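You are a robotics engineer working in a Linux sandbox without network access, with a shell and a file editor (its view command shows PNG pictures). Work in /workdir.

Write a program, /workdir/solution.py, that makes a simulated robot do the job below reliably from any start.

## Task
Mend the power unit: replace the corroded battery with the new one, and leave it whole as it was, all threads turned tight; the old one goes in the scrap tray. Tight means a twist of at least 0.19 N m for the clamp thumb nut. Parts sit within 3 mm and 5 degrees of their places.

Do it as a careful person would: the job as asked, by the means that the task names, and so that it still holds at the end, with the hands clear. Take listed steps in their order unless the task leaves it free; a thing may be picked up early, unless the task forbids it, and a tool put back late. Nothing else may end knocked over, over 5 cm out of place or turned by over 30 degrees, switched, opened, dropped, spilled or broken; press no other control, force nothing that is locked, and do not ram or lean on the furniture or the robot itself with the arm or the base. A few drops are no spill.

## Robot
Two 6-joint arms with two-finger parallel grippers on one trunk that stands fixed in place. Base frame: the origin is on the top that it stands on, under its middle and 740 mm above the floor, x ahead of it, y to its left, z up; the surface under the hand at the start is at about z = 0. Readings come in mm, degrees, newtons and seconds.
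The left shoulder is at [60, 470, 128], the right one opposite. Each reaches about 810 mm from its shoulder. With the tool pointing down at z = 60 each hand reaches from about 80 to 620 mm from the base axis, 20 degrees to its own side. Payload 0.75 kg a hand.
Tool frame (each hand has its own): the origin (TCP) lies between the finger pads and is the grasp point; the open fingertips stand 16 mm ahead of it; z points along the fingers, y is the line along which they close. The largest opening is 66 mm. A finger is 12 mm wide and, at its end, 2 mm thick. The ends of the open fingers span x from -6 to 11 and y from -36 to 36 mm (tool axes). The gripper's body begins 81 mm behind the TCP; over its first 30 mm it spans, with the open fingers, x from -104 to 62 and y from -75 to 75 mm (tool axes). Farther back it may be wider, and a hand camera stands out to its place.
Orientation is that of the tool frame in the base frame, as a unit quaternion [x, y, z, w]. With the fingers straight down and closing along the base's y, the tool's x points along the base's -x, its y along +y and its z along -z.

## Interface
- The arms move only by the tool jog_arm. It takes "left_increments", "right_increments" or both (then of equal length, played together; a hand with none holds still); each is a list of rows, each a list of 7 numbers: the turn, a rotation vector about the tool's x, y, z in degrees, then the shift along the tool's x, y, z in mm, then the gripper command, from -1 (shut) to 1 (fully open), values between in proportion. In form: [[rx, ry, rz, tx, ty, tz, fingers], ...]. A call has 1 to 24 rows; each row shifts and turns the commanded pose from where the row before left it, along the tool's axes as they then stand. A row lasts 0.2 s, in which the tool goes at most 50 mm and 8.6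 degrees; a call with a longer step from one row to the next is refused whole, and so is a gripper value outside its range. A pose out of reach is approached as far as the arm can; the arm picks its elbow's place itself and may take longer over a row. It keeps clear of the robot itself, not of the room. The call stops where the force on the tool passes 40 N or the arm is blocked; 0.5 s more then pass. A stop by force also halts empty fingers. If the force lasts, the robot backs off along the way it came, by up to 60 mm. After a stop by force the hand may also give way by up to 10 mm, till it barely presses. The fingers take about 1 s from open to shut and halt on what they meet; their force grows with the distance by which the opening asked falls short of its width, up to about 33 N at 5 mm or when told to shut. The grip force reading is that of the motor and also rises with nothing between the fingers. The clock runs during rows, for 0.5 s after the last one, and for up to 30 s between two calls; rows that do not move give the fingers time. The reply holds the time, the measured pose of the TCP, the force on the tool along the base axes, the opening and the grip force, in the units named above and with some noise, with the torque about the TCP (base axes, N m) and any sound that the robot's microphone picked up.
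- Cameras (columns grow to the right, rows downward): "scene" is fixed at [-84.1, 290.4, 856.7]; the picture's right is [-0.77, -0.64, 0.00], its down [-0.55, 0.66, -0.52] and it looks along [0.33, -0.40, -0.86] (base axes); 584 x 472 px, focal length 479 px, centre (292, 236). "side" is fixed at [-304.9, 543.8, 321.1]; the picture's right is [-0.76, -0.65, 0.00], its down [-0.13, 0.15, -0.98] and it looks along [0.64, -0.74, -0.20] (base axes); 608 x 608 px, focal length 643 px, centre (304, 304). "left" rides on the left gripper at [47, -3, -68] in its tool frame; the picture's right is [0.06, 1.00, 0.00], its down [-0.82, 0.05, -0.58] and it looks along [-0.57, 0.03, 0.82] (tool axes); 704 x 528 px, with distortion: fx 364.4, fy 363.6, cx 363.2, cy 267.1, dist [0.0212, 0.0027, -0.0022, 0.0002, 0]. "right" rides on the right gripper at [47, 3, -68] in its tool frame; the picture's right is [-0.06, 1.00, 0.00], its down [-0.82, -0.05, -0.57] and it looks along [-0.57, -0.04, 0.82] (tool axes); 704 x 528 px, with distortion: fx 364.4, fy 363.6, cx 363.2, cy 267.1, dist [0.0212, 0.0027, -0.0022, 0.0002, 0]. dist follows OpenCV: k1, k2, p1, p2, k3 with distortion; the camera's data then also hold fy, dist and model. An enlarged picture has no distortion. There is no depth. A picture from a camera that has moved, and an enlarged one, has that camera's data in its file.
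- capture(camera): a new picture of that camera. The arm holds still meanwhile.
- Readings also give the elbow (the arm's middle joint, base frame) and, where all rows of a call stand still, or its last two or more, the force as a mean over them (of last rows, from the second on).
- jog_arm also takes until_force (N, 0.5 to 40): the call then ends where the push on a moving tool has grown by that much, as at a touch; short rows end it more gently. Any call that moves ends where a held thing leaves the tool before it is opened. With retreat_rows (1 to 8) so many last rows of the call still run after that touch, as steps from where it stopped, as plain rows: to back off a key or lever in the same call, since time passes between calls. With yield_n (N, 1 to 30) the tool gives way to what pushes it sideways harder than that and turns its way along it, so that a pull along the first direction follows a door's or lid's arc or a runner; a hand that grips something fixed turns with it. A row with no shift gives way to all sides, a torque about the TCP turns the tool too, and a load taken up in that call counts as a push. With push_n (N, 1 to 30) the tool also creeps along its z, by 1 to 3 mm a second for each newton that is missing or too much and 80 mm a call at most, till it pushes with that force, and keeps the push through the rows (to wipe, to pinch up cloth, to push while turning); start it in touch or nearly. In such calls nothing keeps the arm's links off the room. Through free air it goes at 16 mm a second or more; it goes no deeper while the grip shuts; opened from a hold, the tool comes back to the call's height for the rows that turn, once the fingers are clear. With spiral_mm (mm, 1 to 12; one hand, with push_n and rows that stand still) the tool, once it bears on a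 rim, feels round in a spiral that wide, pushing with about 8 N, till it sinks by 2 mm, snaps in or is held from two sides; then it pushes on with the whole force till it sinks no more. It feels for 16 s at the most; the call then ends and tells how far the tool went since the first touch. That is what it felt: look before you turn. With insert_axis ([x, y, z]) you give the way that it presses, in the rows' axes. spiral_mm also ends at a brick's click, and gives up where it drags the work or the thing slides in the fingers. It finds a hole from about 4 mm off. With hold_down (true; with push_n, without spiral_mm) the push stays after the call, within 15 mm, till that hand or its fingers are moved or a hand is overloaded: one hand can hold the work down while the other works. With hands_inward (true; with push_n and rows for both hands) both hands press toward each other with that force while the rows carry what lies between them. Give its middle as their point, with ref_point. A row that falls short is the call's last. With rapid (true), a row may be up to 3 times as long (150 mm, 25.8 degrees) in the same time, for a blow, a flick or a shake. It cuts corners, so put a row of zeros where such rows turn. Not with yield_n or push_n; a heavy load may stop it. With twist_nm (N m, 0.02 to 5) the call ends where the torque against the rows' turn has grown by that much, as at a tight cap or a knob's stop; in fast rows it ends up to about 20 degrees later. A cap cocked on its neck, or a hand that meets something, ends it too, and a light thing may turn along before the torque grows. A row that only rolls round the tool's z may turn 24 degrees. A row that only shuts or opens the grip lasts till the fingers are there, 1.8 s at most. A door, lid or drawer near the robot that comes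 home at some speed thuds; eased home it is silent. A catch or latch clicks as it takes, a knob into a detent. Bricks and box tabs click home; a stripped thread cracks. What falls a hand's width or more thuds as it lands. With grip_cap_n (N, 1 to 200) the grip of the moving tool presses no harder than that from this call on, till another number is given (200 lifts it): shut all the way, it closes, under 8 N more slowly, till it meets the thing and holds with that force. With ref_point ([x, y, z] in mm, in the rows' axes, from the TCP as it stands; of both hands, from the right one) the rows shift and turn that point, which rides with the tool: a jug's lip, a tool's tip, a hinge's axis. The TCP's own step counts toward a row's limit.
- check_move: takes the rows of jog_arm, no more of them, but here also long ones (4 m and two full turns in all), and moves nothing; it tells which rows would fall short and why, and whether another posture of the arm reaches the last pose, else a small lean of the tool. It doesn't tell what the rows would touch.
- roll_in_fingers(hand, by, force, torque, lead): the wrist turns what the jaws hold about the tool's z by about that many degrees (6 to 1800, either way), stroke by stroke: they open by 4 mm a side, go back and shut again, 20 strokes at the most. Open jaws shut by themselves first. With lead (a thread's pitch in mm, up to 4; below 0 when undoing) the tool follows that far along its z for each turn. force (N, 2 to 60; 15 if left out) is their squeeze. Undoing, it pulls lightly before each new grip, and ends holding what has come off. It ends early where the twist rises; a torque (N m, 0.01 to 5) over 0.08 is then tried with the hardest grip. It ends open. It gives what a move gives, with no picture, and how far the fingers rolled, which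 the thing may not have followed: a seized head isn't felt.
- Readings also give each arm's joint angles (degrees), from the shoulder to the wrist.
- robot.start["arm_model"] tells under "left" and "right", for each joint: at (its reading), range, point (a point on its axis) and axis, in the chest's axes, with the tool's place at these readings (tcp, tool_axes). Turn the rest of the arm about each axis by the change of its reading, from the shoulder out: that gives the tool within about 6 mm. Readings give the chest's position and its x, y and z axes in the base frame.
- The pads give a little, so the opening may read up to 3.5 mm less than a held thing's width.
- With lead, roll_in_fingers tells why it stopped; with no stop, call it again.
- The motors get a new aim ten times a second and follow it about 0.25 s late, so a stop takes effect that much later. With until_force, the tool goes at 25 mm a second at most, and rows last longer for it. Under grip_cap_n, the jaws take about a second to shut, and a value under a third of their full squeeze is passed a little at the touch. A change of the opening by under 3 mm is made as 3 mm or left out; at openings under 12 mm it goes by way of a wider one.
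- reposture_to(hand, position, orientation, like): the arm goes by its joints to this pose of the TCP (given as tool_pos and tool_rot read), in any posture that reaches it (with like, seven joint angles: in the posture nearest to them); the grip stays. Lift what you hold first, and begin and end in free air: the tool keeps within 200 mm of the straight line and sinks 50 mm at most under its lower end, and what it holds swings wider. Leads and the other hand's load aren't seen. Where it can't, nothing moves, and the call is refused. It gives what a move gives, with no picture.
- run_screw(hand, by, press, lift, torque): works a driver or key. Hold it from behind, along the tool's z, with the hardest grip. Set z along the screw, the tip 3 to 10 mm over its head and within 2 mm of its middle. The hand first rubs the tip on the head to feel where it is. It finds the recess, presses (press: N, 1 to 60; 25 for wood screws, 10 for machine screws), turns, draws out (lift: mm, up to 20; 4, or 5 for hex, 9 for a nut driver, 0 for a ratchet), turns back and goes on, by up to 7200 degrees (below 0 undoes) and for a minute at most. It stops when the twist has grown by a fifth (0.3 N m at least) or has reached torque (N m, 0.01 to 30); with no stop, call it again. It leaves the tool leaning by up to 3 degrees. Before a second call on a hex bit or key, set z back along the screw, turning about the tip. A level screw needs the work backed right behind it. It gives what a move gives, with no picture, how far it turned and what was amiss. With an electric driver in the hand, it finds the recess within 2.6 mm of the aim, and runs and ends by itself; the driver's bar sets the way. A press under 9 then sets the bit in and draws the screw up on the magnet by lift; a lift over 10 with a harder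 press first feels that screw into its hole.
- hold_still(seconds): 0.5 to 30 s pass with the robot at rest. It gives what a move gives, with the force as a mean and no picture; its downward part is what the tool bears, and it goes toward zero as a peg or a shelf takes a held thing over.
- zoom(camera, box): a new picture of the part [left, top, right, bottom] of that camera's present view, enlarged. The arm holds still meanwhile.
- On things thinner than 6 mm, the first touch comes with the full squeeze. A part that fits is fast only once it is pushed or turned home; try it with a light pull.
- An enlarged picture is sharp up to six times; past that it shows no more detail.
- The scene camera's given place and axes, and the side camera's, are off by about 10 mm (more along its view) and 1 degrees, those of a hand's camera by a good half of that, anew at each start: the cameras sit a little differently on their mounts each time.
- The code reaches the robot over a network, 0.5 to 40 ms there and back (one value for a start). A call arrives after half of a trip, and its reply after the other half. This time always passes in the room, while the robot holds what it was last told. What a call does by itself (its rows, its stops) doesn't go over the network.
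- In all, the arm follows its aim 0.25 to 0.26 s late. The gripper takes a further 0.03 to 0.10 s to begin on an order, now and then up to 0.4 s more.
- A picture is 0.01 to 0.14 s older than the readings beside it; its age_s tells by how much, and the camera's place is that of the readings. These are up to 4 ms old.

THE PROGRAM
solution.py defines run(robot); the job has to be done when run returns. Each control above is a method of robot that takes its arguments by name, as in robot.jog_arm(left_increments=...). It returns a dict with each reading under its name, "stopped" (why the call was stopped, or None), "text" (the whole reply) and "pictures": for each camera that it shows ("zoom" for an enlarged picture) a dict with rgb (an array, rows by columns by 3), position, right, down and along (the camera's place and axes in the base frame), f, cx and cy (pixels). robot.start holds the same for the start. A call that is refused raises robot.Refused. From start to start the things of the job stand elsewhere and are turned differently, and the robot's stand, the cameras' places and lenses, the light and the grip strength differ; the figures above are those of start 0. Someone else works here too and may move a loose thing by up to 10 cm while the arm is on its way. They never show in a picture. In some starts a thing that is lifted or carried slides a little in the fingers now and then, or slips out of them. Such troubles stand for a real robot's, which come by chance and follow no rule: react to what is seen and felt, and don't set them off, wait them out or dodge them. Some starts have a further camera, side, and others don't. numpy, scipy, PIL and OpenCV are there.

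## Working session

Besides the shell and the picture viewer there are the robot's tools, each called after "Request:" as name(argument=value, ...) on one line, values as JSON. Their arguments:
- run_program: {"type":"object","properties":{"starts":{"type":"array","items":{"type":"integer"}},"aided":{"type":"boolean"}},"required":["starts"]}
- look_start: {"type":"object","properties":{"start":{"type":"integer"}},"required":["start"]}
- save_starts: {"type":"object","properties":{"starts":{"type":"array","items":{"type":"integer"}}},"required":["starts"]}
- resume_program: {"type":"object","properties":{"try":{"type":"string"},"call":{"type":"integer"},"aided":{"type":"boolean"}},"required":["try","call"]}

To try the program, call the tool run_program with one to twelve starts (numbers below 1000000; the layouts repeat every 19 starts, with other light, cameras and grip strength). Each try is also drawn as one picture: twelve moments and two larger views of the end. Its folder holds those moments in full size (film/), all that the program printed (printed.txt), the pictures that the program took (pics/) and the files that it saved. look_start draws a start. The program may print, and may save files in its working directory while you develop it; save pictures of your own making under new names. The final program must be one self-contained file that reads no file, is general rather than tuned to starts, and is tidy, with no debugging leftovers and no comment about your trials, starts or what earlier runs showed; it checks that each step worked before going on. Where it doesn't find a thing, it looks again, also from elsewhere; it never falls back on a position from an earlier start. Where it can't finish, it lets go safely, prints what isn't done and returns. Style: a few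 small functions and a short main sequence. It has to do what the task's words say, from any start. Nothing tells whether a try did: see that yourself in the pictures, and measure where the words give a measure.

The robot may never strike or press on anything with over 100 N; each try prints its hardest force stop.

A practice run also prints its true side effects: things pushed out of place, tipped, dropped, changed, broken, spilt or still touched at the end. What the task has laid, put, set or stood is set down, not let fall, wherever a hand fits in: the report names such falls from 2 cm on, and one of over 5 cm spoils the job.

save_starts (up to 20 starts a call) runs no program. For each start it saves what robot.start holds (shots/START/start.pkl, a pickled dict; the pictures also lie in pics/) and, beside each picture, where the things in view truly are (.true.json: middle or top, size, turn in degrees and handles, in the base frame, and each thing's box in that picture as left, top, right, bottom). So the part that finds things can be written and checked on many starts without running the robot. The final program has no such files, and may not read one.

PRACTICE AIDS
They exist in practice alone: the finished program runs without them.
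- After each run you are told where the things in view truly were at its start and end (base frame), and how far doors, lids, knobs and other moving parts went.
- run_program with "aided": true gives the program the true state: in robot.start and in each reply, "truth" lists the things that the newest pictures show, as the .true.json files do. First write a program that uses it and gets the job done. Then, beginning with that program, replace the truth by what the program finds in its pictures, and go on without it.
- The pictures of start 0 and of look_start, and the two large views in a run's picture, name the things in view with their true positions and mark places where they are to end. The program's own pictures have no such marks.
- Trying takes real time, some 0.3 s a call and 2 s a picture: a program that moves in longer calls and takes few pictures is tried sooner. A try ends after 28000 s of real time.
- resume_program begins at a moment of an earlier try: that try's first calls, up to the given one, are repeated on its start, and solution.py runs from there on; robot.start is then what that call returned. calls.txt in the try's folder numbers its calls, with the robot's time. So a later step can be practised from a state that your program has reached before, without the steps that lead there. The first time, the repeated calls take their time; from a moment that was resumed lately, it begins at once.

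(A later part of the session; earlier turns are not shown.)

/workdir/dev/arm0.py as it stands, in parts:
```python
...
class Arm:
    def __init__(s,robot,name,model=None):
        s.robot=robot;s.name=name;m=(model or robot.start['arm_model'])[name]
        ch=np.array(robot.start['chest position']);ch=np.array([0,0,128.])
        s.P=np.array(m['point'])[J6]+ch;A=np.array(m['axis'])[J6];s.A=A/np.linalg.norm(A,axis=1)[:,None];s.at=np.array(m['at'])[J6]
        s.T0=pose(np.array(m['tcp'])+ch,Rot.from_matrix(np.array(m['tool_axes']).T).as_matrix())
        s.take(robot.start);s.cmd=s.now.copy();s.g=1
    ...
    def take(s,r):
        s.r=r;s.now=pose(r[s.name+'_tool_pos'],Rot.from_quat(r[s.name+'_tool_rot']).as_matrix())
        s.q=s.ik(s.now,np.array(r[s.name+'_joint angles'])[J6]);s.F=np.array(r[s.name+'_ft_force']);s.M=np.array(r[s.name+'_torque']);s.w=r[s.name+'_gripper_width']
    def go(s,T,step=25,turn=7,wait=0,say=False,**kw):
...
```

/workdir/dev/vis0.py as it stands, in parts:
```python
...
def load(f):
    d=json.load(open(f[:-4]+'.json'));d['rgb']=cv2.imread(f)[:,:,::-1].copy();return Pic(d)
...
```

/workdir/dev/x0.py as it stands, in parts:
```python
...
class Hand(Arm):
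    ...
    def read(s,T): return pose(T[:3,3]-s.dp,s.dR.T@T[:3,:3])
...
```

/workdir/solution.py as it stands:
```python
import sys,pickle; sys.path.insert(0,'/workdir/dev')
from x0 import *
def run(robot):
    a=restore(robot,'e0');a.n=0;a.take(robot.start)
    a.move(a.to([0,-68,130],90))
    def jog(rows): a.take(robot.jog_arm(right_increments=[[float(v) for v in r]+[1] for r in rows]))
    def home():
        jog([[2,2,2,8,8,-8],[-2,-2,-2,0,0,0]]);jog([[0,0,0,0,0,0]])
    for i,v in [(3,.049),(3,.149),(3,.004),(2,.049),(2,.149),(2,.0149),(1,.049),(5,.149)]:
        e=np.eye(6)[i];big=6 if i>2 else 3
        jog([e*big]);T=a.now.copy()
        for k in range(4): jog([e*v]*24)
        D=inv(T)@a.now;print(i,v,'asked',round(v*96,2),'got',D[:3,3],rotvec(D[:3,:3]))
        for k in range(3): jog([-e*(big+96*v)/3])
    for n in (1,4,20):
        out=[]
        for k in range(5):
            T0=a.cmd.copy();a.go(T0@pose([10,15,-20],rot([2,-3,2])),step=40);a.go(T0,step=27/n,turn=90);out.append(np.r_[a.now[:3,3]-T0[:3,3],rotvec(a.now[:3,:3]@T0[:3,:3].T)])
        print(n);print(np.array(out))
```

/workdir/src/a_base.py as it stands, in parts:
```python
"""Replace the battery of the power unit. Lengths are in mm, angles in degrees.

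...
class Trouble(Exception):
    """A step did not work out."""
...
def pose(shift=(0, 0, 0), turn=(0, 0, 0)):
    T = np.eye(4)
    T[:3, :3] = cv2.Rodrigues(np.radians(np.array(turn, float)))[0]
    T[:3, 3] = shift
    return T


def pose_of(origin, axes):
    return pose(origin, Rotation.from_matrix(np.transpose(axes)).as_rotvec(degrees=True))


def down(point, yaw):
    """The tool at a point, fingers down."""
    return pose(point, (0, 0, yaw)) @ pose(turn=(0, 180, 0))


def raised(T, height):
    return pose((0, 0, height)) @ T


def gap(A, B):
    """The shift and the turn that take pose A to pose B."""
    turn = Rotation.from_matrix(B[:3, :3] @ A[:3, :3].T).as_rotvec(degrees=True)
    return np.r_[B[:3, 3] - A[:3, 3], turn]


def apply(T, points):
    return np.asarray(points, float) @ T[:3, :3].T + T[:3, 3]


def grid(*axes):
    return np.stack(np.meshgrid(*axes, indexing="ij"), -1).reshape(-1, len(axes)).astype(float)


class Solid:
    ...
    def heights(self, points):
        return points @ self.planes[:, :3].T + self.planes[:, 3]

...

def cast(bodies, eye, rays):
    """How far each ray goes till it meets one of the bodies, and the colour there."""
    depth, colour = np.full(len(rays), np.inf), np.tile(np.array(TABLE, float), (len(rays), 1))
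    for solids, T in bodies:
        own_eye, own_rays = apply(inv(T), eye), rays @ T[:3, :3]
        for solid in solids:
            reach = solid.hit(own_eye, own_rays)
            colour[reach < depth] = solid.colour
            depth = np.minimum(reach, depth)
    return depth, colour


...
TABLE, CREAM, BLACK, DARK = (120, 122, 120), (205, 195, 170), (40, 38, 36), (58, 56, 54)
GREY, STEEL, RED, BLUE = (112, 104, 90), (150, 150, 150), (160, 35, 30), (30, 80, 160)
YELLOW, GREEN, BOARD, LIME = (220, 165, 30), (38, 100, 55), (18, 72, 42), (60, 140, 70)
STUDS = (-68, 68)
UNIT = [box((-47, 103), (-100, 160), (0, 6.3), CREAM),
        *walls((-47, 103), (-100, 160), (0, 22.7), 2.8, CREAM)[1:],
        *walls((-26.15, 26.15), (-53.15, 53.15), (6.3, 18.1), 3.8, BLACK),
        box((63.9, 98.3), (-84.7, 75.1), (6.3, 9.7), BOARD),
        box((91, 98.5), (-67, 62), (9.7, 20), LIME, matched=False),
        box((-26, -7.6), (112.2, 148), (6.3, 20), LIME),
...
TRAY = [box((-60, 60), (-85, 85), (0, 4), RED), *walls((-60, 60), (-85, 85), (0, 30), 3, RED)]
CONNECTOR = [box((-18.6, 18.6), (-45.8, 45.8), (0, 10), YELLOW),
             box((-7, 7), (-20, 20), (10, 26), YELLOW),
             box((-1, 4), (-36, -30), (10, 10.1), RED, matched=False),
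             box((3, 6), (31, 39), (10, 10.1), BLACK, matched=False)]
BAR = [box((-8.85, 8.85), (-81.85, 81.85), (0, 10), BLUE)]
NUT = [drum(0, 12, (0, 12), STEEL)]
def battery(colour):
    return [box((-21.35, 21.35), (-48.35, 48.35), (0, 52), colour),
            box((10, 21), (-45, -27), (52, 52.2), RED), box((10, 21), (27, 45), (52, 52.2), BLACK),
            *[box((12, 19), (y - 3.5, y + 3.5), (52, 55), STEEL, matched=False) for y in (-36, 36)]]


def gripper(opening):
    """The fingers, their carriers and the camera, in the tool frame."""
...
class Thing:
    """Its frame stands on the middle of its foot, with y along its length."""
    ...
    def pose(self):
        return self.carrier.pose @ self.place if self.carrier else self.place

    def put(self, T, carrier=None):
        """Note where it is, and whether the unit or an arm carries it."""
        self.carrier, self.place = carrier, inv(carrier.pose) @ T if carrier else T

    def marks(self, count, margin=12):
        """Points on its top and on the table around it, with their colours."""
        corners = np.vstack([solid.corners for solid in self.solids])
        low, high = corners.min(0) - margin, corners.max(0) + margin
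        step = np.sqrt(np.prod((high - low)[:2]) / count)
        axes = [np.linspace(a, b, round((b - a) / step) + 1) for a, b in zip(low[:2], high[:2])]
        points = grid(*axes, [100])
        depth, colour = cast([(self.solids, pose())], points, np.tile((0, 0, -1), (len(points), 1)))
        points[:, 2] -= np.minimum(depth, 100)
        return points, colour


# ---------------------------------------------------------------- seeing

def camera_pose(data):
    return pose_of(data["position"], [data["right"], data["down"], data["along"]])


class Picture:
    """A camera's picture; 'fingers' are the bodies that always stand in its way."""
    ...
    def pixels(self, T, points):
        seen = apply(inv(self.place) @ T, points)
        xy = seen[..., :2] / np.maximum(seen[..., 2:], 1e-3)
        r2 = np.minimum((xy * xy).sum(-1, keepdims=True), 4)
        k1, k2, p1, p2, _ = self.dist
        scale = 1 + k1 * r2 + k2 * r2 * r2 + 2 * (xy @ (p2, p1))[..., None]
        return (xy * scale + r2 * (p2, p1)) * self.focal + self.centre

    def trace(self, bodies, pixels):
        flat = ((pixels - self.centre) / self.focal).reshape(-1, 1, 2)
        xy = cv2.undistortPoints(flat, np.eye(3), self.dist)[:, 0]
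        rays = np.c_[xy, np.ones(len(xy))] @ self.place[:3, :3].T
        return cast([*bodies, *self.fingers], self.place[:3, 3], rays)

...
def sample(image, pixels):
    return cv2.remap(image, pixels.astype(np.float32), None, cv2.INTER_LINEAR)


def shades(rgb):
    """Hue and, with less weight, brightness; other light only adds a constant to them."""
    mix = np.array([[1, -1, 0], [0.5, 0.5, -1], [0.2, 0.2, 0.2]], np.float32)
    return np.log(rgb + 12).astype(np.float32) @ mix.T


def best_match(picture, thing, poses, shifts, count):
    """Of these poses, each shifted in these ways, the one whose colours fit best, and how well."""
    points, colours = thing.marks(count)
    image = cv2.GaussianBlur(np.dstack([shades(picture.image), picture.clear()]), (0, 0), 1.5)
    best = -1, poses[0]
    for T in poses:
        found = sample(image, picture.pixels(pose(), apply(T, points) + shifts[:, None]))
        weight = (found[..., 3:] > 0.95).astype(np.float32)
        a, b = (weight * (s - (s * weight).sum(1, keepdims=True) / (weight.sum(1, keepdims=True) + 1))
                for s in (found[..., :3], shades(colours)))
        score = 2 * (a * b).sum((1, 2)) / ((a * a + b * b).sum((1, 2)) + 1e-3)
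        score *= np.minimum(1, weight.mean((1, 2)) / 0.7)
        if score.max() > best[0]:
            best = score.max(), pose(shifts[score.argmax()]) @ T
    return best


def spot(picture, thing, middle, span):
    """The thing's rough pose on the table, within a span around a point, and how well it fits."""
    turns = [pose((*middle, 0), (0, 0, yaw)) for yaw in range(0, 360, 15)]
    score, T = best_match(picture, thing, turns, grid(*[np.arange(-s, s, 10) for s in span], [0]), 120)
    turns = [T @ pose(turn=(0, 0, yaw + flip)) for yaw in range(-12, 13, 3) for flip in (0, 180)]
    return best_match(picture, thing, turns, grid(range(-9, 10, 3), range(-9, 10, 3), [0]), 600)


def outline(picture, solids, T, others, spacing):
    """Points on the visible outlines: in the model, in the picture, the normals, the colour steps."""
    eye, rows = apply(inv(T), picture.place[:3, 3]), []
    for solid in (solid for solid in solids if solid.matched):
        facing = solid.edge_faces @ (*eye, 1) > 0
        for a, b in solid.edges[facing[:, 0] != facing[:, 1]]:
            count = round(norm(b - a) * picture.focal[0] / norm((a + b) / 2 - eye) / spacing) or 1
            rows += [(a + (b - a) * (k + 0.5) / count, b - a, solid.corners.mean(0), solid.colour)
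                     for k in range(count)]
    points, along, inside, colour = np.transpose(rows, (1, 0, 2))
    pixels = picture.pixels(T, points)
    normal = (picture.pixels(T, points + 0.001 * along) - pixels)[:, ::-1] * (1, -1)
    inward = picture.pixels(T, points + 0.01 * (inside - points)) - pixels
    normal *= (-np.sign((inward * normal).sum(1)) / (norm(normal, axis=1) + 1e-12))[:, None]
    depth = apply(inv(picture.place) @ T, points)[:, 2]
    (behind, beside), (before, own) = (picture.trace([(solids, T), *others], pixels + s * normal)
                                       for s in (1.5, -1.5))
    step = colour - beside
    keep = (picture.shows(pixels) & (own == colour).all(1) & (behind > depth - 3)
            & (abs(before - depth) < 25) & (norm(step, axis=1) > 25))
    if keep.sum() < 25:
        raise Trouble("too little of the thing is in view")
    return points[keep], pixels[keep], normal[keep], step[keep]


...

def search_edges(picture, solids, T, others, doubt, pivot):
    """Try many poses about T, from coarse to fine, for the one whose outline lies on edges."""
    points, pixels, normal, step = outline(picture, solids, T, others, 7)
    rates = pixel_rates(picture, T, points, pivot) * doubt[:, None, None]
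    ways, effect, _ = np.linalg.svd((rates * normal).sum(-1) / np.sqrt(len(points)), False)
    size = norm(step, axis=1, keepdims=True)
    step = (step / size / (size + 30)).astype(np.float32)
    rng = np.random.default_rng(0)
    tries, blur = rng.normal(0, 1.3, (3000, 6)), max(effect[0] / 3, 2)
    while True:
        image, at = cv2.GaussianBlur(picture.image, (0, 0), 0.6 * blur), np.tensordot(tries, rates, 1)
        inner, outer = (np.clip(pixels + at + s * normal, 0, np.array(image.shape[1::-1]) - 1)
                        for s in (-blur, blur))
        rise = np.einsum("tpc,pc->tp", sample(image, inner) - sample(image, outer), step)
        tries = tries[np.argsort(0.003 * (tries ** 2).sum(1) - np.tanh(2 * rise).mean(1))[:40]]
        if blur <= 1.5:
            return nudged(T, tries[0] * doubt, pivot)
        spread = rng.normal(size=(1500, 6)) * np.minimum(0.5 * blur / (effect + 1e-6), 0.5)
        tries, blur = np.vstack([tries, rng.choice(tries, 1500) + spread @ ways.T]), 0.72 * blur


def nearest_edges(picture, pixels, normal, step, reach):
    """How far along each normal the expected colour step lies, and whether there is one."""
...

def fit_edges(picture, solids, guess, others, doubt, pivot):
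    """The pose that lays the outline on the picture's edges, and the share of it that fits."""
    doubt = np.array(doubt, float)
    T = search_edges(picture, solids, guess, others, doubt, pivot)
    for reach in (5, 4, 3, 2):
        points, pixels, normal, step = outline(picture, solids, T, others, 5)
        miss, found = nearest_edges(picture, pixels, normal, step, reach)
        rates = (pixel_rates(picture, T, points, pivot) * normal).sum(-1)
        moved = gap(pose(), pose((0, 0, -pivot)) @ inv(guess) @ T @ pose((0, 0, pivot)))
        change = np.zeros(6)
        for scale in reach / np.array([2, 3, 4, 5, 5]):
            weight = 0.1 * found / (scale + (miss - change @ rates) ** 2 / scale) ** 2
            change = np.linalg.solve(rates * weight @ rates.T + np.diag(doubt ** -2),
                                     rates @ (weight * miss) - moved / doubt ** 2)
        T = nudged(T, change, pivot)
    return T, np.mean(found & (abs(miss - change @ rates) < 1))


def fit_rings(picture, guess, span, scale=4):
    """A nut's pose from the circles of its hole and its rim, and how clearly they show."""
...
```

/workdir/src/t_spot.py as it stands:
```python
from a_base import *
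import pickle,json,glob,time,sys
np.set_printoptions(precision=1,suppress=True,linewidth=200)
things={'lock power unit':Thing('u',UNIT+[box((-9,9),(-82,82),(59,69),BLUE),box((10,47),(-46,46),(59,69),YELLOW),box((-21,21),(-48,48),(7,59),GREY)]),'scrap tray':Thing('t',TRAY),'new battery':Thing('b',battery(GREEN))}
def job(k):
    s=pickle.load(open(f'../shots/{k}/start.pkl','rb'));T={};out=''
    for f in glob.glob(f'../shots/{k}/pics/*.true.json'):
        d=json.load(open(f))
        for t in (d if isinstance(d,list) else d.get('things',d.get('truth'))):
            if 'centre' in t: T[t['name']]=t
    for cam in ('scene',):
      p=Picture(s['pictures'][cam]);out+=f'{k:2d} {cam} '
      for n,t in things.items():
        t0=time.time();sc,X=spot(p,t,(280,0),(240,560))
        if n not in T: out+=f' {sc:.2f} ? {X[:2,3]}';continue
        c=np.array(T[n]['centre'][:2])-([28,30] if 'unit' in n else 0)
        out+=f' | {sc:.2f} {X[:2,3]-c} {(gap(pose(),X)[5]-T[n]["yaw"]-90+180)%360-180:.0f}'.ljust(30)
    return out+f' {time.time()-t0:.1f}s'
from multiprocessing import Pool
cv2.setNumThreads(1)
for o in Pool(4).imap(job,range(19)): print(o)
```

```bash
cd /workdir/src; python3 - <<'E'
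s=open('a_base.py').read()
a=s.index("    def marks(self");b=s.index("# ---------------------------------------------------------------- seeing")
s=s[:a].rstrip()+"\n\n\n"+s[b:]
a=s.index("def shades(rgb)");b=s.index("def outline(")
s=s[:a]+'''def shades(rgb):
    """Hue and, with less weight, brightness; other light only adds a constant to them."""
    mix = np.array([[1, -1, 0], [0.5, 0.5, -1], [0.15, 0.15, 0.15]], np.float32)
    return np.log(np.float32(rgb) + 12) @ mix.T


def marks(solids, eye, count, margin=14):
    """Points that the eye sees on a thing and on the table around it, with their colours."""
    corners = np.vstack([solid.corners for solid in solids])
    shadow = (eye + (corners - eye) * eye[2] / np.maximum(eye[2] - corners[:, 2:], 50))[:, :2]
    low, size = shadow.min(0) - margin, np.ptp(shadow, axis=0) + 2 * margin
    counts = np.ceil(size * np.sqrt(count / size.prod()))
    rays = grid(*[a + s * (np.arange(n) + 0.5) / n for a, s, n in zip(low, size, counts)], [0]) - eye
    depth, colour = cast([(solids, pose())], eye, rays)
    return eye + np.minimum(depth, 1)[:, None] * rays, colour


def spot(picture, solids, middle, span):
    """A thing's rough pose on the table, within a span around a point, and how well it fits."""
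    image, clear = shades(picture.image), picture.clear()
    neutral = (clear > 0.95) & (norm(image[..., :2], axis=-1) < 0.4)
    image = cv2.GaussianBlur(np.dstack([image - np.median(image[neutral], axis=0), clear]), (0, 0), 1.5)
    best, around = pose((*middle, 0)), np.arange(0, 360, 15)
    for turns, reach, step, count in ((around[::2], span, 14, 70), (around, (42, 42), 7, 200),
                                      (grid(range(-12, 13, 3), (0, 180)).sum(1), (9, 9), 3, 900)):
        shifts, results = grid(*[np.arange(-r, r + 1, step) for r in reach], [0]), []
        for T in (best @ pose(turn=(0, 0, yaw)) for yaw in turns):
            points, colours = marks(solids, apply(inv(T), picture.place[:3, 3]), count)
            found = sample(image, picture.pixels(pose(), apply(T, points) + shifts[:, None]))
            shown = found[..., 3:] > 0.95
            a, b = shown * found[..., :3], shown * (shades(colours) - shades(TABLE))
            energy = np.maximum((a * a + b * b).sum((1, 2)), 1.2 * (b * b).sum((1, 2)).max() + 1e-3)
            score = 2 * (a * b).sum((1, 2)) / energy * np.minimum(1, shown.mean((1, 2)) / 0.6)
            results.append((score.max(), pose(shifts[score.argmax()]) @ T))
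        score, best = max(results, key=lambda result: result[0])
    return best, score


'''+s[b:]
open('a_base.py','w').write(s)
s=open('t_spot.py').read().replace("sc,X=spot(p,t,","X,sc=spot(p,t.solids,").replace("Pool(4)","Pool(2)").replace("('scene',)","sys.argv[1:]")
open('t_spot.py','w').write(s)
E
OMP_NUM_THREADS=1 python3 t_spot.py scene
```

```text
 0 scene  | 0.82 [ 9. 17.] 0            | 0.96 [13.  4.] 0            | 0.81 [ 0. 24.] -1           0.6s
 1 scene  | 0.78 [-21.  -4.] 0          | 0.96 [-23. -13.] 0          | 0.75 [-20.   0.] 1          0.6s
 2 scene  | 0.79 [8. 3.] 0              | 0.38 [-16. -21.] -93        | 0.74 [8. 3.] 3              0.6s
 3 scene  | 0.63 [-34.   5.] 0          | 0.93 [-33.  12.] -180       | 0.72 [-44.   5.] 1          0.6s
 4 scene  | 0.78 [29.  2.] 0            | 0.76 [23. -4.] 0            | 0.62 [39. 11.] 0            0.6s
 5 scene  | 0.78 [ 43. -63.] 0          | 0.96 [ 48. -90.] -180       | 0.56 [ 23. -48.] 136        0.6s
 6 scene  | 0.80 [-31.   5.] 3          | 0.91 [-30.  12.] -177       | 0.78 [-37.   0.] -1         0.6s
 7 scene  | 0.80 [16. -9.] 0            | 0.95 [ 20. -12.] 0          | 0.78 [ 18. -11.] -2         0.6s
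 8 scene  | 0.84 [11.  3.] 0            | 0.94 [8. 7.] 0              | 0.82 [13.  7.] 0            0.6s
 9 scene  | 0.83 [-9. -3.] 0            | 0.92 [-9.  2.] 0            | 0.90 [-10. -10.] -4         0.6s
10 scene  | 0.83 [ 26. -23.] 0          | 0.96 [ 33. -39.] 0          | 0.84 [ 25. -19.] 3          0.6s
11 scene  0.74 ? [ 183. -171.] | 0.91 [-36.  16.] 0          | 0.74 [-21.  -1.] -4         0.6s
12 scene  | 0.85 [-4.  6.] 0            | 0.94 [-7. 13.] -180         | 0.73 [-5.  7.] -1           0.6s
13 scene  | 0.66 [-2. 10.] -3           | 0.94 [1. 7.] 0              | 0.45 [ 9. 24.] 177          0.6s
14 scene  | 0.83 [-14. -17.] -3         | 0.94 [-20. -19.] 0          | 0.87 [ -8. -20.] 0          0.6s
15 scene  | 0.78 [-9. 14.] 0            | 0.92 [-9. 15.] 0            | 0.79 [-11.  14.] 3          0.6s
16 scene  | 0.69 [ 27. -33.] 0          | 0.95 [ 27. -37.] 0          | 0.67 [ 26. -28.] -1         0.6s
17 scene  | 0.79 [19. -5.] 0            | 0.95 [22. -7.] -180         | 0.46 [38. -6.] -16          0.6s
18 scene  | 0.85 [  2. -14.] 0          | 0.60 [ -1. -17.] -180       | 0.83 [  0. -12.] -1         0.6s
```

```bash
cd /workdir/src; python3 - <<'E'
s=open('a_base.py').read()
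s=s.replace('''def marks(solids, eye, count, margin=14):''','''def marks(bodies, eye, count, margin=14):''').replace("corners = np.vstack([solid.corners for solid in solids])\n    shadow","corners = np.vstack([apply(T, solid.corners) for solids, T in bodies for solid in solids])\n    shadow").replace("cast([(solids, pose())], eye, rays)","cast(bodies, eye, rays)")
s=s.replace("def spot(picture, solids,","def spot(picture, bodies,").replace("marks(solids, apply","marks(bodies, apply")
s=s.replace("def outline(picture, solids, T,","def outline(picture, bodies, T,").replace("for solid in (solid for solid in solids if solid.matched):","for solid in (solid for solid in bodies[0][0] if solid.matched):")
s=s.replace('''    (behind, beside), (before, own) = (picture.trace([(solids, T), *others], pixels + s * normal)
                                       for s in (1.5, -1.5))''','''    scene = [(solids, T @ place) for solids, place in bodies] + others
    (behind, beside), (before, own) = (picture.trace(scene, pixels + s * normal) for s in (1.5, -1.5))''')
s=s.replace("def search_edges(picture, solids,","def search_edges(picture, bodies,").replace("outline(picture, solids, T, others","outline(picture, bodies, T, others").replace("def fit_edges(picture, solids,","def fit_edges(picture, bodies,").replace("search_edges(picture, solids, guess","search_edges(picture, bodies, guess")
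open('a_base.py','w').write(s)
E
cat > b_arm.py <<'E'


# ---------------------------------------------------------------- the arms

JOINTS = [0, 1, 3, 4, 5, 6]                             # the model's third joint is fixed
PLAY = np.array([0.09, 0.85, 0.23, 0.1, 0.17, 0.08])    # friction leaves each joint this far behind
SAG = np.array([0, -0.6, 0, 0, 0, 0])                   # the aim that makes up for the arm's weight
WRIST, STRETCH, REACH = 200, 590, 568                   # wrist to TCP; shoulder to wrist; to work
OVER_ALL = 95                                           # clears everything on the unit


class Arm:
    """Poses are true ones: the joint readings 'q' with the calibrated 'offset' added."""

    def __init__(self, robot, name):
        self.robot, self.name = robot, name
        model, chest = robot.start["arm_model"][name], np.array(robot.start["chest position"])
        self.points, self.axes, self.zero, self.limits = (
            np.array(model[key])[JOINTS] for key in ("point", "axis", "at", "range"))
        self.points += chest
        self.shoulder, self.home = self.points[1], pose_of(chest + model["tcp"], model["tool_axes"])
        self.offset, self.opening, self.held, self.views = np.zeros(6), 66, None, []
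        self.read(robot.start)
        self.aim = self.q
        self.mount = self.rough_mount = inv(self.pose) @ camera_pose(robot.start["pictures"][name])

    def chain(self, q):
        """The tool's pose at these joint angles, and its rates of change with them."""
        T, axes, points = pose(), [], []
        for point, axis, angle in zip(self.points, self.axes, q - self.zero):
            axes.append(T[:3, :3] @ axis)
            points.append(apply(T, point))
            turn = pose(turn=axis * angle)
            turn[:3, 3] = point - apply(turn, point)
            T = T @ turn
        T = T @ self.home
        return T, np.hstack([np.radians(np.cross(axes, T[:3, 3] - points)), axes]).T

    def solve(self, goal, q):
        for _ in range(40):
            T, rates = self.chain(q)
            step = np.linalg.lstsq(rates, gap(T, goal), rcond=None)[0]
            q = q + step / max(1, abs(step).max() / 15)
            if abs(step).max() < 0.01:
                break
        return (q + 180) % 360 - 180

    def joints_for(self, goal):
        """The readings at a pose; the tool leans outward if it can't get there otherwise."""
        outward = goal[:3, 3] - self.shoulder
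        lean, T = pose(turn=np.cross(outward, (0, 0, 1)) / norm(outward[:2])), goal.copy()
        for _ in range(60):
            if norm(outward - WRIST * T[:3, 2]) > STRETCH:
                T[:3, :3] = lean[:3, :3] @ T[:3, :3]
        q = self.solve(T, self.q + self.offset) - self.offset
        return np.clip(q, self.limits[:, 0] + 2, self.limits[:, 1] - 2)

    def distance(self, T):
        return norm(T[:2, 3] - self.shoulder[:2])

    @property
    def pose(self):
        return self.chain(self.q + self.offset)[0]

    def read(self, reply):
        pos, rot, angles, self.width = (reply[f"{self.name}_{key}"] for key in
                                        ("tool_pos", "tool_rot", "joint angles", "gripper_width"))
        self.q = self.solve(pose_of(pos, Rotation.from_quat(rot).as_matrix().T), np.array(angles)[JOINTS])
        return reply

    def picture(self):
        data = self.read(self.robot.capture(camera=self.name))["pictures"][self.name]
        return Picture(data, self.pose @ self.mount, [(gripper(self.width)[1:], self.pose)])

    def jog(self, aims, **options):
        """Lead the joints' aim through these angles."""
        at, rows = self.chain(self.aim + SAG)[0], []
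        for goal in (self.chain(aim + SAG)[0] for aim in aims):
            step = gap(pose(), inv(at) @ goal)
            for left in range(int(max(norm(step[:3]) / 45, norm(step[3:]) / 8)) + 1, 0, -1):
                step = gap(pose(), inv(at) @ goal) / left
                shift, turn = step[:3].round(1), step[3:].round(2)
                rows.append([*turn.tolist(), *shift.tolist(), float(self.opening / 33 - 1)])
                at = at @ pose(shift, turn)
        self.aim, heard = aims[-1], ""
        for first in range(0, len(rows), 24):
            reply = self.read(self.robot.jog_arm(**{self.name + "_increments": rows[first:first + 24]},
                                                 **options))
            heard += reply["text"]
            if reply["stopped"]:
                self.forget_push()
                raise Trouble(reply["stopped"])
        return heard

    def forget_push(self):
        self.aim = self.q + np.clip(self.aim - self.q, -PLAY, PLAY)

    def move(self, goal, step=30, touching=False):
        """Go in a straight line, each joint aimed ahead by as much as friction holds it back."""
        start, way = self.pose[:3, 3], self.joints_for(goal) - self.q
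        ahead = np.where(abs(way) > 0.04, np.sign(way) * PLAY, np.clip(self.aim - self.q, -PLAY, PLAY))
        count, aims = int(max(norm(goal[:3, 3] - start) / step, abs(way).max() / 7)) + 1, []
        for part in np.arange(1, count + 1) / count:
            T = self.chain(self.q + self.offset + part * way)[0]
            T[:3, 3] = start + part * (goal[:3, 3] - start)
            aims.append(self.joints_for(T) + ahead)
        heard = self.jog(aims)
        if not touching:
            self.forget_push()
        return heard

    def settle(self, goal, within=0.5):
        """Move and correct, till the tool is within so many mm sideways and as many degrees."""
        for _ in range(8):
            self.move(goal, step=10)
            miss = gap(self.pose, goal)
            if norm(miss * (1, 1, 0.4, 1, 1, 1.4)) < within:
                break

    def travel(self, goal):
        """Go up, across and down, so that the fingers and what they hold clear the unit."""
        level = OVER_ALL + (self.held.grip if self.held else 16)
        if norm(gap(self.pose, goal)[[0, 1, 5]]) > 15:
            if self.pose[2, 3] < level - 5:
                self.move(raised(self.pose, level - self.pose[2, 3]), step=20)
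            if goal[2, 3] < level:
                self.move(raised(goal, level - goal[2, 3]))
        self.move(goal, step=20 if goal[2, 3] < level else 30)

    def lower(self, goal, press):
        """Sink toward a pose and on past it, till something holds the tool back by 'press' mm."""
        heard = ""
        for depth in range(0, press + 14, 2):
            aim = raised(goal, -depth)
            heard += self.move(aim, step=1.5, touching=True)
            if self.pose[2, 3] - aim[2, 3] > press:
                return heard
        raise Trouble("nothing was felt under the tool")

    def open(self, opening):
        self.opening, self.held = opening, None
        self.move(self.pose, touching=True)
        self.jog([self.aim] * 3)

    def rest(self):
        goal = down((260, self.shoulder[1], 250), 0)
        if norm(gap(self.pose, goal)) > 40:
            self.travel(goal)


def calibrate(arms, unit):
    """Find the joint offsets and camera mounts under which all views agree on the unit's pose."""
    def misfit(x):
        unit.put(pose((*x[:2], 0), (0, 0, x[2])))
        errors = []
        for arm, own in zip(arms, x[3:].reshape(-1, 12)):
            arm.offset, arm.mount = own[:6], pose(own[6:9], own[9:]) @ arm.rough_mount
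            errors += [own / (4, 2, 2, 4, 4, 4, 3, 1, 1, 0.7, 0.7, 0.3)]
            errors += [gap(arm.chain(q + arm.offset)[0] @ arm.mount @ seen, unit.pose)
                       / (0.7, 0.7, 0.7, 0.25, 0.25, 0.25) for q, seen in arm.views]
        return np.concatenate(errors)

    start = np.r_[gap(pose(), unit.pose)[[0, 1, 5]], np.zeros(12 * len(arms))]
    plain = least_squares(misfit, start, max_nfev=15).x
    misfit(least_squares(misfit, plain, loss="soft_l1", max_nfev=15).x)


def mount_camera(arm):
    """Find where the hand's camera sits, from the outline of the fingers in its picture."""
    picture = Picture(arm.read(arm.robot.capture(camera=arm.name))["pictures"][arm.name], arm.mount)
    doubt, fingers = (6, 4, 7, 0.4, 0.4, 0.4), [(gripper(arm.width)[1:], pose())]
    tool, share = fit_edges(picture, fingers, pose(), [], doubt, 0)
    arm.mount = arm.rough_mount = inv(tool) @ arm.mount
E
cat > c_job.py <<'E'


# ---------------------------------------------------------------- the work place

# How far off a thing may be, along and about its own axes.
SPOTTED, NEARLY, JUST_SEEN = (9, 9, 20, 4, 4, 4), (5, 5, 3, 1.2, 1.2, 3), (2, 2, 1.5, 0.7, 0.7, 1)
IN_FINGERS = (1, 2.5, 2.5, 3, 1, 1)


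class Bench:
    """The arms, and what is known of the things before them."""

    def __init__(self, robot):
        self.robot, self.arms = robot, [Arm(robot, "right"), Arm(robot, "left")]
        self.unit, self.tray = Thing("power unit", UNIT, 60), Thing("scrap tray", TRAY, 30)
        self.old = Thing("old battery", battery(GREY), 48, 43, (0, 0, 7), 12)
        self.new = Thing("new battery", battery(GREEN), 48, 43, (0, 0, 7), 12)
        self.bar = Thing("clamp bar", BAR, 19, 18, (0, 0, 59), 18)
        self.nuts = [Thing("thumb nut", NUT, 20, 24, (0, y, 69), 8) for y in STUDS]
        self.connector = Thing("connector", CONNECTOR, 29, 14, (28.6, 0, 59), 7)
        self.things = [self.unit, self.tray, self.old, self.new, self.bar, *self.nuts, self.connector]
        for part in (self.old, self.bar, *self.nuts, self.connector):
            part.carrier, part.place = self.unit, part.seat

    def bodies(self, thing):
        """A thing and the parts on it, in its own frame."""
        return [(thing.solids, pose())] + [(t.solids, t.place) for t in self.things if t.carrier is thing]

    def besides(self, thing):
        """All else that has been found."""
        return [(t.solids, t.pose) for t in self.things
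                if t is not thing and t.carrier is not thing and t.place is not None]

    def use(self, arm):
        for other in self.arms:
            if other is not arm:
                other.rest()
        return arm

    def nearest(self, T):
        return min(self.arms, key=lambda arm: arm.distance(T))

    def look(self, picture, thing, doubt):
        """Bring a thing's pose up to date from a picture."""
        if thing.solids is NUT:
            T, share = fit_rings(picture, thing.pose, round(2 * max(doubt[:2])))
        else:
            T, share = fit_edges(picture, self.bodies(thing), thing.pose, self.besides(thing),
                                 doubt, thing.grip)
        if share < 0.4:
            raise Trouble(f"the {thing.name} is not where it was thought to be")
        thing.put(T, thing.carrier)

    def hunches(self, thing):
        """Places to look for a thing: where it was, where a fixed camera sees it, then everywhere."""
        if thing.place is not None:
            yield from thing.pose[:2, 3] + grid((0, -90, 90), [0])
        self.use(None)
        for camera in ("scene", "side"):
            if camera in self.robot.start["pictures"]:
                picture = Picture(self.robot.capture(camera=camera)["pictures"][camera])
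                yield spot(picture, self.bodies(thing), (280, 0), (240, 560))[0][:2, 3]
        yield from grid((250, 120, 380), (-100, 150, -350, 350))

    def find(self, thing):
        """Search the table for a thing; gives the arm that saw it and that arm's picture."""
        for middle in self.hunches(thing):
            above = down((*middle, 285), 0) @ pose((30, 0, 0))
            arm = self.use(next((a for a in self.arms if a.held), self.nearest(above)))
            above[:2, 3] += (arm.shoulder - above[:3, 3])[:2] * max(0, 1 - 430 / arm.distance(above))
            arm.travel(above)
            picture = arm.picture()
            T, score = spot(picture, self.bodies(thing), middle, (140, 140))
            if score > 0.55:
                thing.put(T)
                try:
                    self.look(picture, thing, NEARLY if arm.views else SPOTTED)
                    return arm, picture
                except Trouble as trouble:
                    print(trouble)
        raise Trouble(f"the {thing.name} can't be found")

    def survey(self):
        """Find the unit, calibrate both arms on it, then find the tray and the new battery."""
        self.use(None)
        for arm in self.arms:
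            mount_camera(arm)
        arm, picture = self.find(self.unit)
        self.add_view(arm, picture)
        for arm in sorted(self.arms, key=lambda arm: -len(arm.views)):
            side = np.sign(arm.shoulder[1])
            for height, yaw in ((210, 0), (150, 90), (140, 0), (150, -90), (160, -170)):
                T = self.unit.pose @ down((15, 20, height), side * yaw)
                T[:2, 3] += (arm.shoulder - T[:3, 3])[:2] * max(0, 1 - 510 / arm.distance(T))
                self.use(arm).travel(T)
                self.add_view(arm, arm.picture())
            if len(arm.views) < 3:
                raise Trouble(f"the {arm.name} arm could not be calibrated")
        self.find(self.tray)
        self.find(self.new)

    def add_view(self, arm, picture):
        try:
            if not arm.views:
                self.unit.put(spot(picture, self.bodies(self.unit), self.unit.pose[:2, 3], (70, 70))[0])
            self.look(picture, self.unit, NEARLY if len(arm.views) > 1 else SPOTTED)
        except Trouble as trouble:
            return print(trouble)
        arm.views.append((arm.q, inv(picture.place) @ self.unit.pose))
        calibrate(self.arms, self.unit)

    def free_place(self, thing, arms):
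        """The nearest pose on the table that these arms reach, with room for thing and gripper."""
        taken = np.vstack([apply(T, a + (b - a) * np.linspace(0, 1, int(norm(b - a) / 8) + 2)[:, None])
                           for solids, T in self.besides(thing) for solid in solids for a, b in solid.edges])
        needs = [(thing.solids, pose())] + [(gripper(thing.width + 20), grasp) for grasp in grasps(thing)]
        unit = gap(pose(), self.unit.pose)
        spots = grid(np.arange(70, unit[0] + 40, 10), np.arange(-450, 451, 10), [0])
        for point in spots[np.argsort(norm(spots - thing.pose[:3, 3], axis=1))]:
            if (norm(point) > 145 and all(200 < arm.distance(pose(point)) < REACH - 15 for arm in arms)
                    and norm(taken[:, :2] - point[:2], axis=1).min() > 20):
                for T in (pose(point, (0, 0, unit[5] + yaw)) for yaw in (0, 90, -90)):
                    if (not any(covers(body, point) for body in self.besides(thing)) and
                            all(solid.heights(apply(inv(T @ place), taken)).max(1).min() > 12
                                for solids, place in needs for solid in solids)):
                        return T
        raise Trouble(f"there is no room for the {thing.name}")


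def covers(body, point):
    solids, T = body
    return solids[0].heights(apply(inv(T), point + (0, 0, 2))).max() < 0


def grasps(thing):
    return [down((0, 0, thing.grip), yaw) for yaw in (90, -90)]


# ---------------------------------------------------------------- the steps

def reach_for(bench, arm, thing, destination):
    """Bring the open fingers around a thing, watching it on the way."""
    grasp = min(grasps(thing), key=lambda grasp: max(
        abs(arm.joints_for(T @ grasp)[5]) for T in (thing.pose, destination)))
    watched = thing.carrier or thing
    bench.use(arm).open(min(thing.width + 20, 66))
    length = thing.solids[0].corners[:, 1].max()
    arm.travel(thing.pose @ grasp @ pose((length - 25, 0, -70)))
    bench.look(arm.picture(), watched, NEARLY)
    arm.move(raised(thing.pose @ grasp, 42))
    arm.settle(raised(thing.pose @ grasp, 20 + thing.solids[0].corners[:, 2].max() - thing.grip + 8), 1)
    bench.look(arm.picture(), watched, JUST_SEEN)
    arm.settle(thing.pose @ grasp, 0.8)


def close_on(bench, arm, thing):
    arm.open(0)
    if abs(arm.width - thing.width) > 4:
        raise Trouble(f"the fingers missed the {thing.name}")
    held = gap(pose(), inv(thing.pose) @ arm.pose @ pose(turn=(0, 180, 0)))
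    arm.held = thing
    thing.put(inv(pose((0, *held[1:3]), (0, 0, 90 * np.sign(held[5]))) @ pose(turn=(0, 180, 0))))
    thing.carrier = arm


def lift(bench, arm, thing, height):
    arm.move(raised(arm.pose, height), step=1.5, touching=True)
    arm.move(raised(arm.pose, 10), step=5)
    bench.look(arm.picture(), thing, IN_FINGERS)


def let_go(arm, thing, carrier=None):
    thing.put(thing.pose, carrier)
    arm.open(min(thing.width + 16, 66))
    arm.move(raised(arm.pose, 35), step=8)


def set_down(bench, arm, thing, place):
    arm.travel(raised(place, 14) @ inv(thing.place))
    bench.look(arm.picture(), thing, IN_FINGERS)
    arm.move(raised(place, 6) @ inv(thing.place), step=4)
    arm.lower(place @ inv(thing.place), 3)
    let_go(arm, thing)


def roll(arm, degrees, **options):
    """Turn a nut by so many degrees, or till it stops; gives the reason for a stop."""
    left = abs(degrees)
    while left > 20:
        lead, play = np.sign(degrees), arm.aim - arm.q
        reply = arm.read(arm.robot.roll_in_fingers(hand=arm.name, by=float(lead * min(left, 540)),
                                                   lead=float(lead), force=25, **options))
        arm.aim, arm.opening = arm.q + play, arm.width
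        left -= abs(reply["fingers rolled"])
        if reply["stopped"]:
            return reply["stopped"]


def unscrew(bench, arm, nut):
    roll(arm, -2400)
    nut.place = raised(nut.seat, 6)
    arm.open(40)
    arm.move(raised(arm.pose, 25), step=8)


def take_out(bench, part, place=None):
    arm = bench.arms[0] if place is not None else bench.nearest(part.pose)
    place = bench.free_place(part, [arm]) if place is None else place
    if part.solids is NUT:
        reach_for(bench, arm, part, part.pose)
        unscrew(bench, arm, part)
    reach_for(bench, arm, part, place)
    close_on(bench, arm, part)
    lift(bench, arm, part, 22 if part is bench.connector else part.entry + 4)
    set_down(bench, arm, part, place)


def fetch(bench, part):
    """Have the other arm set a part down within reach of the arm that is to fit it."""
    seat = bench.unit.pose @ part.seat
    arm = min(bench.arms, key=lambda arm: max(arm.distance(part.pose), arm.distance(seat)))
    if max(arm.distance(part.pose), arm.distance(seat)) > REACH:
        helper, arm = bench.nearest(part.pose), bench.nearest(seat)
        place = bench.free_place(part, bench.arms)
        reach_for(bench, helper, part, place)
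        close_on(bench, helper, part)
        lift(bench, helper, part, 5)
        set_down(bench, helper, part, place)
    return arm


def bring_over(bench, part):
    """Pick a part up and hold it just over its seat."""
    arm = fetch(bench, part)
    reach_for(bench, arm, part, bench.unit.pose @ part.seat)
    close_on(bench, arm, part)
    lift(bench, arm, part, 5)

    def over(height):
        return bench.unit.pose @ raised(part.seat, part.entry + height) @ inv(part.place)

    arm.travel(over(25))
    picture = arm.picture()
    bench.look(picture, part, IN_FINGERS)
    bench.look(picture, bench.unit, NEARLY)
    arm.settle(over(5), 0.8)
    bench.look(arm.picture(), bench.unit, JUST_SEEN)
    arm.settle(over(3))
    return arm


def put_in(bench, part):
    arm = bring_over(bench, part)
    seat = bench.unit.pose @ part.seat
    heard = arm.lower(raised(seat, 6 * (part.solids is NUT)) @ inv(part.place), 10 if part is bench.connector else 4)
    print("seated", gap(seat, part.pose))
    let_go(arm, part, bench.unit)
    if part.solids is NUT:
        part.place = raised(part.seat, 6)
        reach_for(bench, arm, part, part.pose)
        print(roll(arm, 2700, torque=0.3))
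        part.place = part.seat
        arm.open(40)
        arm.move(raised(arm.pose, 25), step=8)


def steps(bench):
    return [("survey", bench.survey), ("fetch", lambda: fetch(bench, bench.new)),
            ("conn", lambda: take_out(bench, bench.connector)),
            ("nut0", lambda: take_out(bench, bench.nuts[0])), ("nut1", lambda: take_out(bench, bench.nuts[1])),
            ("bar", lambda: take_out(bench, bench.bar)),
            ("old", lambda: take_out(bench, bench.old, raised(bench.tray.pose, 4))),
            ("NEW", lambda: put_in(bench, bench.new)), ("BAR", lambda: put_in(bench, bench.bar)),
            ("NUT1", lambda: put_in(bench, bench.nuts[1])), ("NUT0", lambda: put_in(bench, bench.nuts[0])),
            ("CONN", lambda: put_in(bench, bench.connector)), ("rest", lambda: bench.use(None))]
E
cat > z_hooks.py <<'E'


# ================================================================ DEV HOOKS
import pickle, os, time, traceback
np.set_printoptions(precision=1, suppress=True, linewidth=200)
DEV = dict(n=0, calls=0, truth=[], t=0, last=None)
class Spy:
    def __init__(s, robot): s.r = robot; s.start = robot.start; s.Refused = robot.Refused
    def __getattr__(s, k):
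        f = getattr(s.r, k)
        def call(**kw):
            r = f(**kw); DEV['calls'] += 1; DEV['t'] = r.get('time', DEV['t']); DEV['reply'] = r
            if r.get('truth'): DEV['truth'] = r['truth']
            extra = [l for l in r['text'].split('\n') if l and not l.startswith(('left', 'right', 'chest', 'time', 'picture', 'truth'))] if k != 'capture' else []
            if extra: print('    #%d' % DEV['calls'], k, kw.get('by', ''), [e[:230] for e in extra])
            return r
        return call
def truth(name):
    key = {'power unit': 'lock power', 'old battery': 'corroded', 'clamp bar': 'clamp bar'}.get(name, name)
    return ' '.join(f"{np.array(t['centre']).astype(int)}y{t['yaw']:.0f}t{t['tilt']}" for t in DEV['truth'] if key in t['name'] and 'centre' in t)
def overlay(picture, bodies, T, others, name):
    im = picture.image[:, :, ::-1].clip(0, 255).astype(np.uint8).copy()
    try:
        if bodies[0][0] is NUT:
            a = np.arange(24) * np.pi / 12; px = np.vstack([picture.pixels(T, np.c_[r * np.cos(a), r * np.sin(a), 12 + 0 * a]) for r in (3.3, 11.3)]); ok = px[:, 0] > 0
        else:
            P, px, N, st = outline(picture, bodies, T, others, 5); m, f = nearest_edges(picture, px, N, st, 2); ok = f & (abs(m) < 1)
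        for p, o in zip(px, ok): cv2.circle(im, tuple(np.round(p * 8).astype(int).tolist()), 8, (0, 255, 0) if o else (0, 0, 255), -1, cv2.LINE_AA, 3)
    except Trouble: pass
    cv2.imwrite(name + '.jpg', im, [1, 88])
def wrap(name, after):
    f = globals()[name]
    def g(*a, **k):
        r = f(*a, **k); after(r, *a, **k); return r
    globals()[name] = g
wrap('fit_edges', lambda r, *a: DEV.update(last=r)); wrap('fit_rings', lambda r, *a: DEV.update(last=r))
wrap('spot', lambda r, p, b, m, s: print('   spot', np.array(m), gap(pose(), r[0])[[0, 1, 5]], round(float(r[1]), 2)))
wrap('mount_camera', lambda r, arm: print('   mount', arm.name, round(DEV['last'][1], 2), arm.mount[:3, 3]))
def after_cal(r, arms, unit):
    if sum(len(a.views) for a in arms) > 9 or VERBOSE > 1:
        for a in arms: print('   cal', a.name, a.offset, gap(a.rough_mount, a.mount), 'res', np.array([norm(gap(a.chain(q + a.offset)[0] @ a.mount @ s, unit.pose)[:3]) for q, s in a.views]))
wrap('calibrate', after_cal)
_look = Bench.look
def look(s, picture, thing, doubt):
    DEV['n'] += 1; before = thing.pose; DEV['last'] = None; bodies, others = s.bodies(thing), s.besides(thing)
    try: return _look(s, picture, thing, doubt)
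    finally:
        T, q = DEV['last'] or (before, -1)
        tag = 'L%03d' % DEV['n']; overlay(picture, bodies, T, others, tag)
        pickle.dump(dict(rgb=cv2.imencode('.png', picture.raw)[1], K=(picture.focal, picture.centre, picture.dist), place=picture.place, fingers=picture.fingers[0][1], width=picture.w, name=thing.name, guess=before, T=T, doubt=doubt,
                         things=[(t.name, None if t.place is None else t.pose, t.carrier and t.carrier.name) for t in s.things]), open(tag + '.pkl', 'wb'))
        print(f'  {tag} #{DEV["calls"]} {thing.name[:9]:9s} q{q:.2f} d', gap(pose(), inv(before) @ T), 'at', gap(pose(), T), truth(thing.name))
Bench.look = look
_init = Picture.__init__
def pinit(s, data, *a): _init(s, data, *a); s.raw = data['rgb']
Picture.__init__ = pinit
_picture = Arm.picture
def picture(s):
    p = _picture(s); p.w = s.width; return p
Arm.picture = picture
_settle = Arm.settle
def settle(s, goal, *a):
    n = DEV['calls']; _settle(s, goal, *a); print('   settle', s.name, DEV['calls'] - n, gap(goal, s.pose))
Arm.settle = settle
_lower = Arm.lower
def lower(s, goal, *a):
    try: return _lower(s, goal, *a)
    finally: print('   lower', gap(goal, s.pose), 'F', DEV['reply'].get(s.name + '_ft_force'))
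Arm.lower = lower
wrap('close_on', lambda r, b, arm, t: print('   closed', arm.name, arm.width, gap(pose(), t.place)))
_fp = Bench.free_place
def fp(s, thing, arms):
    t = time.process_time(); T = _fp(s, thing, arms); print('   place', thing.name, gap(s.unit.pose, T)[[0, 1, 5]], round(time.process_time() - t, 1), 's'); return T
Bench.free_place = fp
def save(bench, name):
    ref = lambda c: None if c is None else ('a', bench.arms.index(c)) if c in bench.arms else ('t', bench.things.index(c))
    pickle.dump(dict(arms=[{k: v for k, v in a.__dict__.items() if k not in ('robot', 'held')} for a in bench.arms], held=[ref(a.held) for a in bench.arms],
                     things=[(t.place, ref(t.carrier), {k: v for k, v in t.__dict__.items() if k in ('turns', 'tight')}) for t in bench.things], calls=DEV['calls']), open(f'st_{name}.pkl', 'wb'))
def restore(robot, f):
    d = pickle.load(open(f, 'rb')); start = robot.start; robot.start = pickle.load(open('/workdir/shots/0/start.pkl', 'rb')); bench = Bench(robot)
    ref = lambda c: None if c is None else (bench.arms if c[0] == 'a' else bench.things)[c[1]]
    for a, v, h in zip(bench.arms, d['arms'], d['held']): a.__dict__.update(v); a.held = ref(h); a.read(start)
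    for t, (p, c, e) in zip(bench.things, d['things']): t.place, t.carrier = p, ref(c); t.__dict__.update(e)
    DEV['calls'] = d['calls']; return bench
def run(robot):
    robot = Spy(robot); bench = restore(robot, '/workdir/runs/%s/st_%s.pkl' % RESUME) if RESUME else Bench(robot)
    if 'experiment' in globals(): return experiment(bench)
    todo = steps(bench); names = [n for n, f in todo]
    try:
        for name, step in todo[names.index(RESUME[1]) if RESUME else 0:names.index(LAST) + 1 if LAST else None]:
            print(f'== {name} call {DEV["calls"]} t {DEV["t"]} cpu {time.process_time():.0f}'); save(bench, name); step()
    except Trouble as e:
        print('TROUBLE', e, 'call', DEV['calls']); print(''.join(traceback.format_tb(e.__traceback__)[1:5])); save(bench, 'trouble')
    print('== end call', DEV['calls']); save(bench, 'end')
E
cat > ../tools/mk.sh <<'E'
#!/bin/bash
# mk.sh 'RESUME' 'LAST' [experiment file]
cd /workdir/src; { cat a_base.py b_arm.py c_job.py; echo; echo "RESUME=${1:-None}; LAST=${2:-None}; VERBOSE=${V:-1}"; cat z_hooks.py; [ -n "$3" ] && cat $3; } > ../solution.py; python3 -m py_compile ../solution.py && echo built
E
chmod +x ../tools/mk.sh; V=2 ../tools/mk.sh None '"conn"'
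```

```text
built
```

Request:
run_program(starts=[0], aided=true)

```text
start 0: the program crashed; ended at 6 s after 3 calls; force stops 0; side effects: none; picture: runs/015_start0/film.png
truly, at the start (base frame, mm): new battery middle [218.0, 176.0, 28.0], turned 94.0 degrees; battery clamp bar middle [213.0, -80.0, 64.0], turned -90.0 degrees; clamp thumb nut middle [213.0, -12.0, 75.0], turned -90.0 degrees; clamp thumb nut middle [213.0, -148.0, 75.0], turned -90.0 degrees; battery connector middle [242.0, -80.0, 72.0], turned -90.0 degrees; corroded battery middle [213.0, -80.0, 35.0], turned -90.0 degrees; scrap tray top [251.0, -340.0, 4.0], turned -90.0 degrees; lock power unit middle [241.0, -50.0, 39.0], turned -90.0 degrees; leaflet middle [501.0, -3.0, 133.0], turned -98.0 degrees; scrap tray middle [251.0, -340.0, 15.0], turned -90.0 degrees
truly, at the end (base frame, mm): new battery middle [218.0, 176.0, 28.0], turned 94.0 degrees; battery clamp bar middle [213.0, -80.0, 64.0], turned -90.0 degrees; clamp thumb nut middle [213.0, -12.0, 75.0], turned -90.0 degrees; clamp thumb nut middle [213.0, -148.0, 75.0], turned -90.0 degrees; battery connector middle [242.0, -80.0, 72.0], turned -90.0 degrees; corroded battery middle [213.0, -80.0, 35.0], turned -90.0 degrees; scrap tray top [251.0, -340.0, 4.0], turned -90.0 degrees; scrap tray middle [251.0, -340.0, 15.0], turned -90.0 degrees; terminal block middle [586.0, 530.0, 8.0], turned -83.0 degrees
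== survey call 0 t 0 cpu 0
Traceback (most recent call last):
  File "solution.py", line 907, in run
    print(f'== {name} call {DEV["calls"]} t {DEV["t"]} cpu {time.process_time():.0f}'); save(bench, name); step()
                                                                                                           ~~~~^^
  File "solution.py", line 626, in survey
    mount_camera(arm)
    ~~~~~~~~~~~~^^^^^
  File "solution.py", line 850, in g
    r = f(*a, **k); after(r, *a, **k); return r
  File "solution.py", line 536, in mount_camera
    picture = Picture(arm.read(arm.robot.capture(camera=arm.name))["pictures"][arm.name], arm.mount)
                      ~~~~~~~~^^^^^^^^^^^^^^^^^^^^^^^^^^^^^^^^^^^^
  File "solution.py", line 432, in read
    pos, rot, angles, self.width = (reply[f"{self.name}_{key}"] for key in
    ^^^^^^^^^^^^^^^^^^^^^^^^^^^^
  File "solution.py", line 432, in <genexpr>
    pos, rot, angles, self.width = (reply[f"{self.name}_{key}"] for key in
                                    ~~~~~^^^^^^^^^^^^^^^^^^^^^^
KeyError: 'right_tool_pos'
```

```bash
cd /workdir/src; python3 - <<'E'
s=open('b_arm.py').read()
s=s.replace('''        self.mount = self.rough_mount = inv(self.pose) @ camera_pose(robot.start["pictures"][name])
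''','''        self.given_mount = inv(self.pose) @ camera_pose(robot.start["pictures"][name])
        self.mount = self.rough_mount = self.given_mount
''')
s=s.replace('''        data = self.read(self.robot.capture(camera=self.name))["pictures"][self.name]
''','''        data = self.robot.capture(camera=self.name)["pictures"][self.name]
        self.q = self.solve(camera_pose(data) @ inv(self.given_mount), self.q)
''')
s=s.replace('''Picture(arm.read(arm.robot.capture(camera=arm.name))["pictures"]''','''Picture(arm.robot.capture(camera=arm.name)["pictures"]''')
open('b_arm.py','w').write(s)
E
cat ../runs/012_start0/pics/270_right.json; V=2 ../tools/mk.sh None '"conn"'
```

```text
{"position": [178.3, -81.0, 207.2], "right": [0.1335, 0.99, -0.0455], "down": [0.8571, -0.0923, 0.5068], "along": [0.4975, -0.1067, -0.8608], "f": 364.4, "cx": 363.2, "cy": 267.1, "fy": 363.6, "dist": [0.0212, 0.0027, -0.0022, 0.0002, 0], "model": "radial", "age_s": 0.066}built
```

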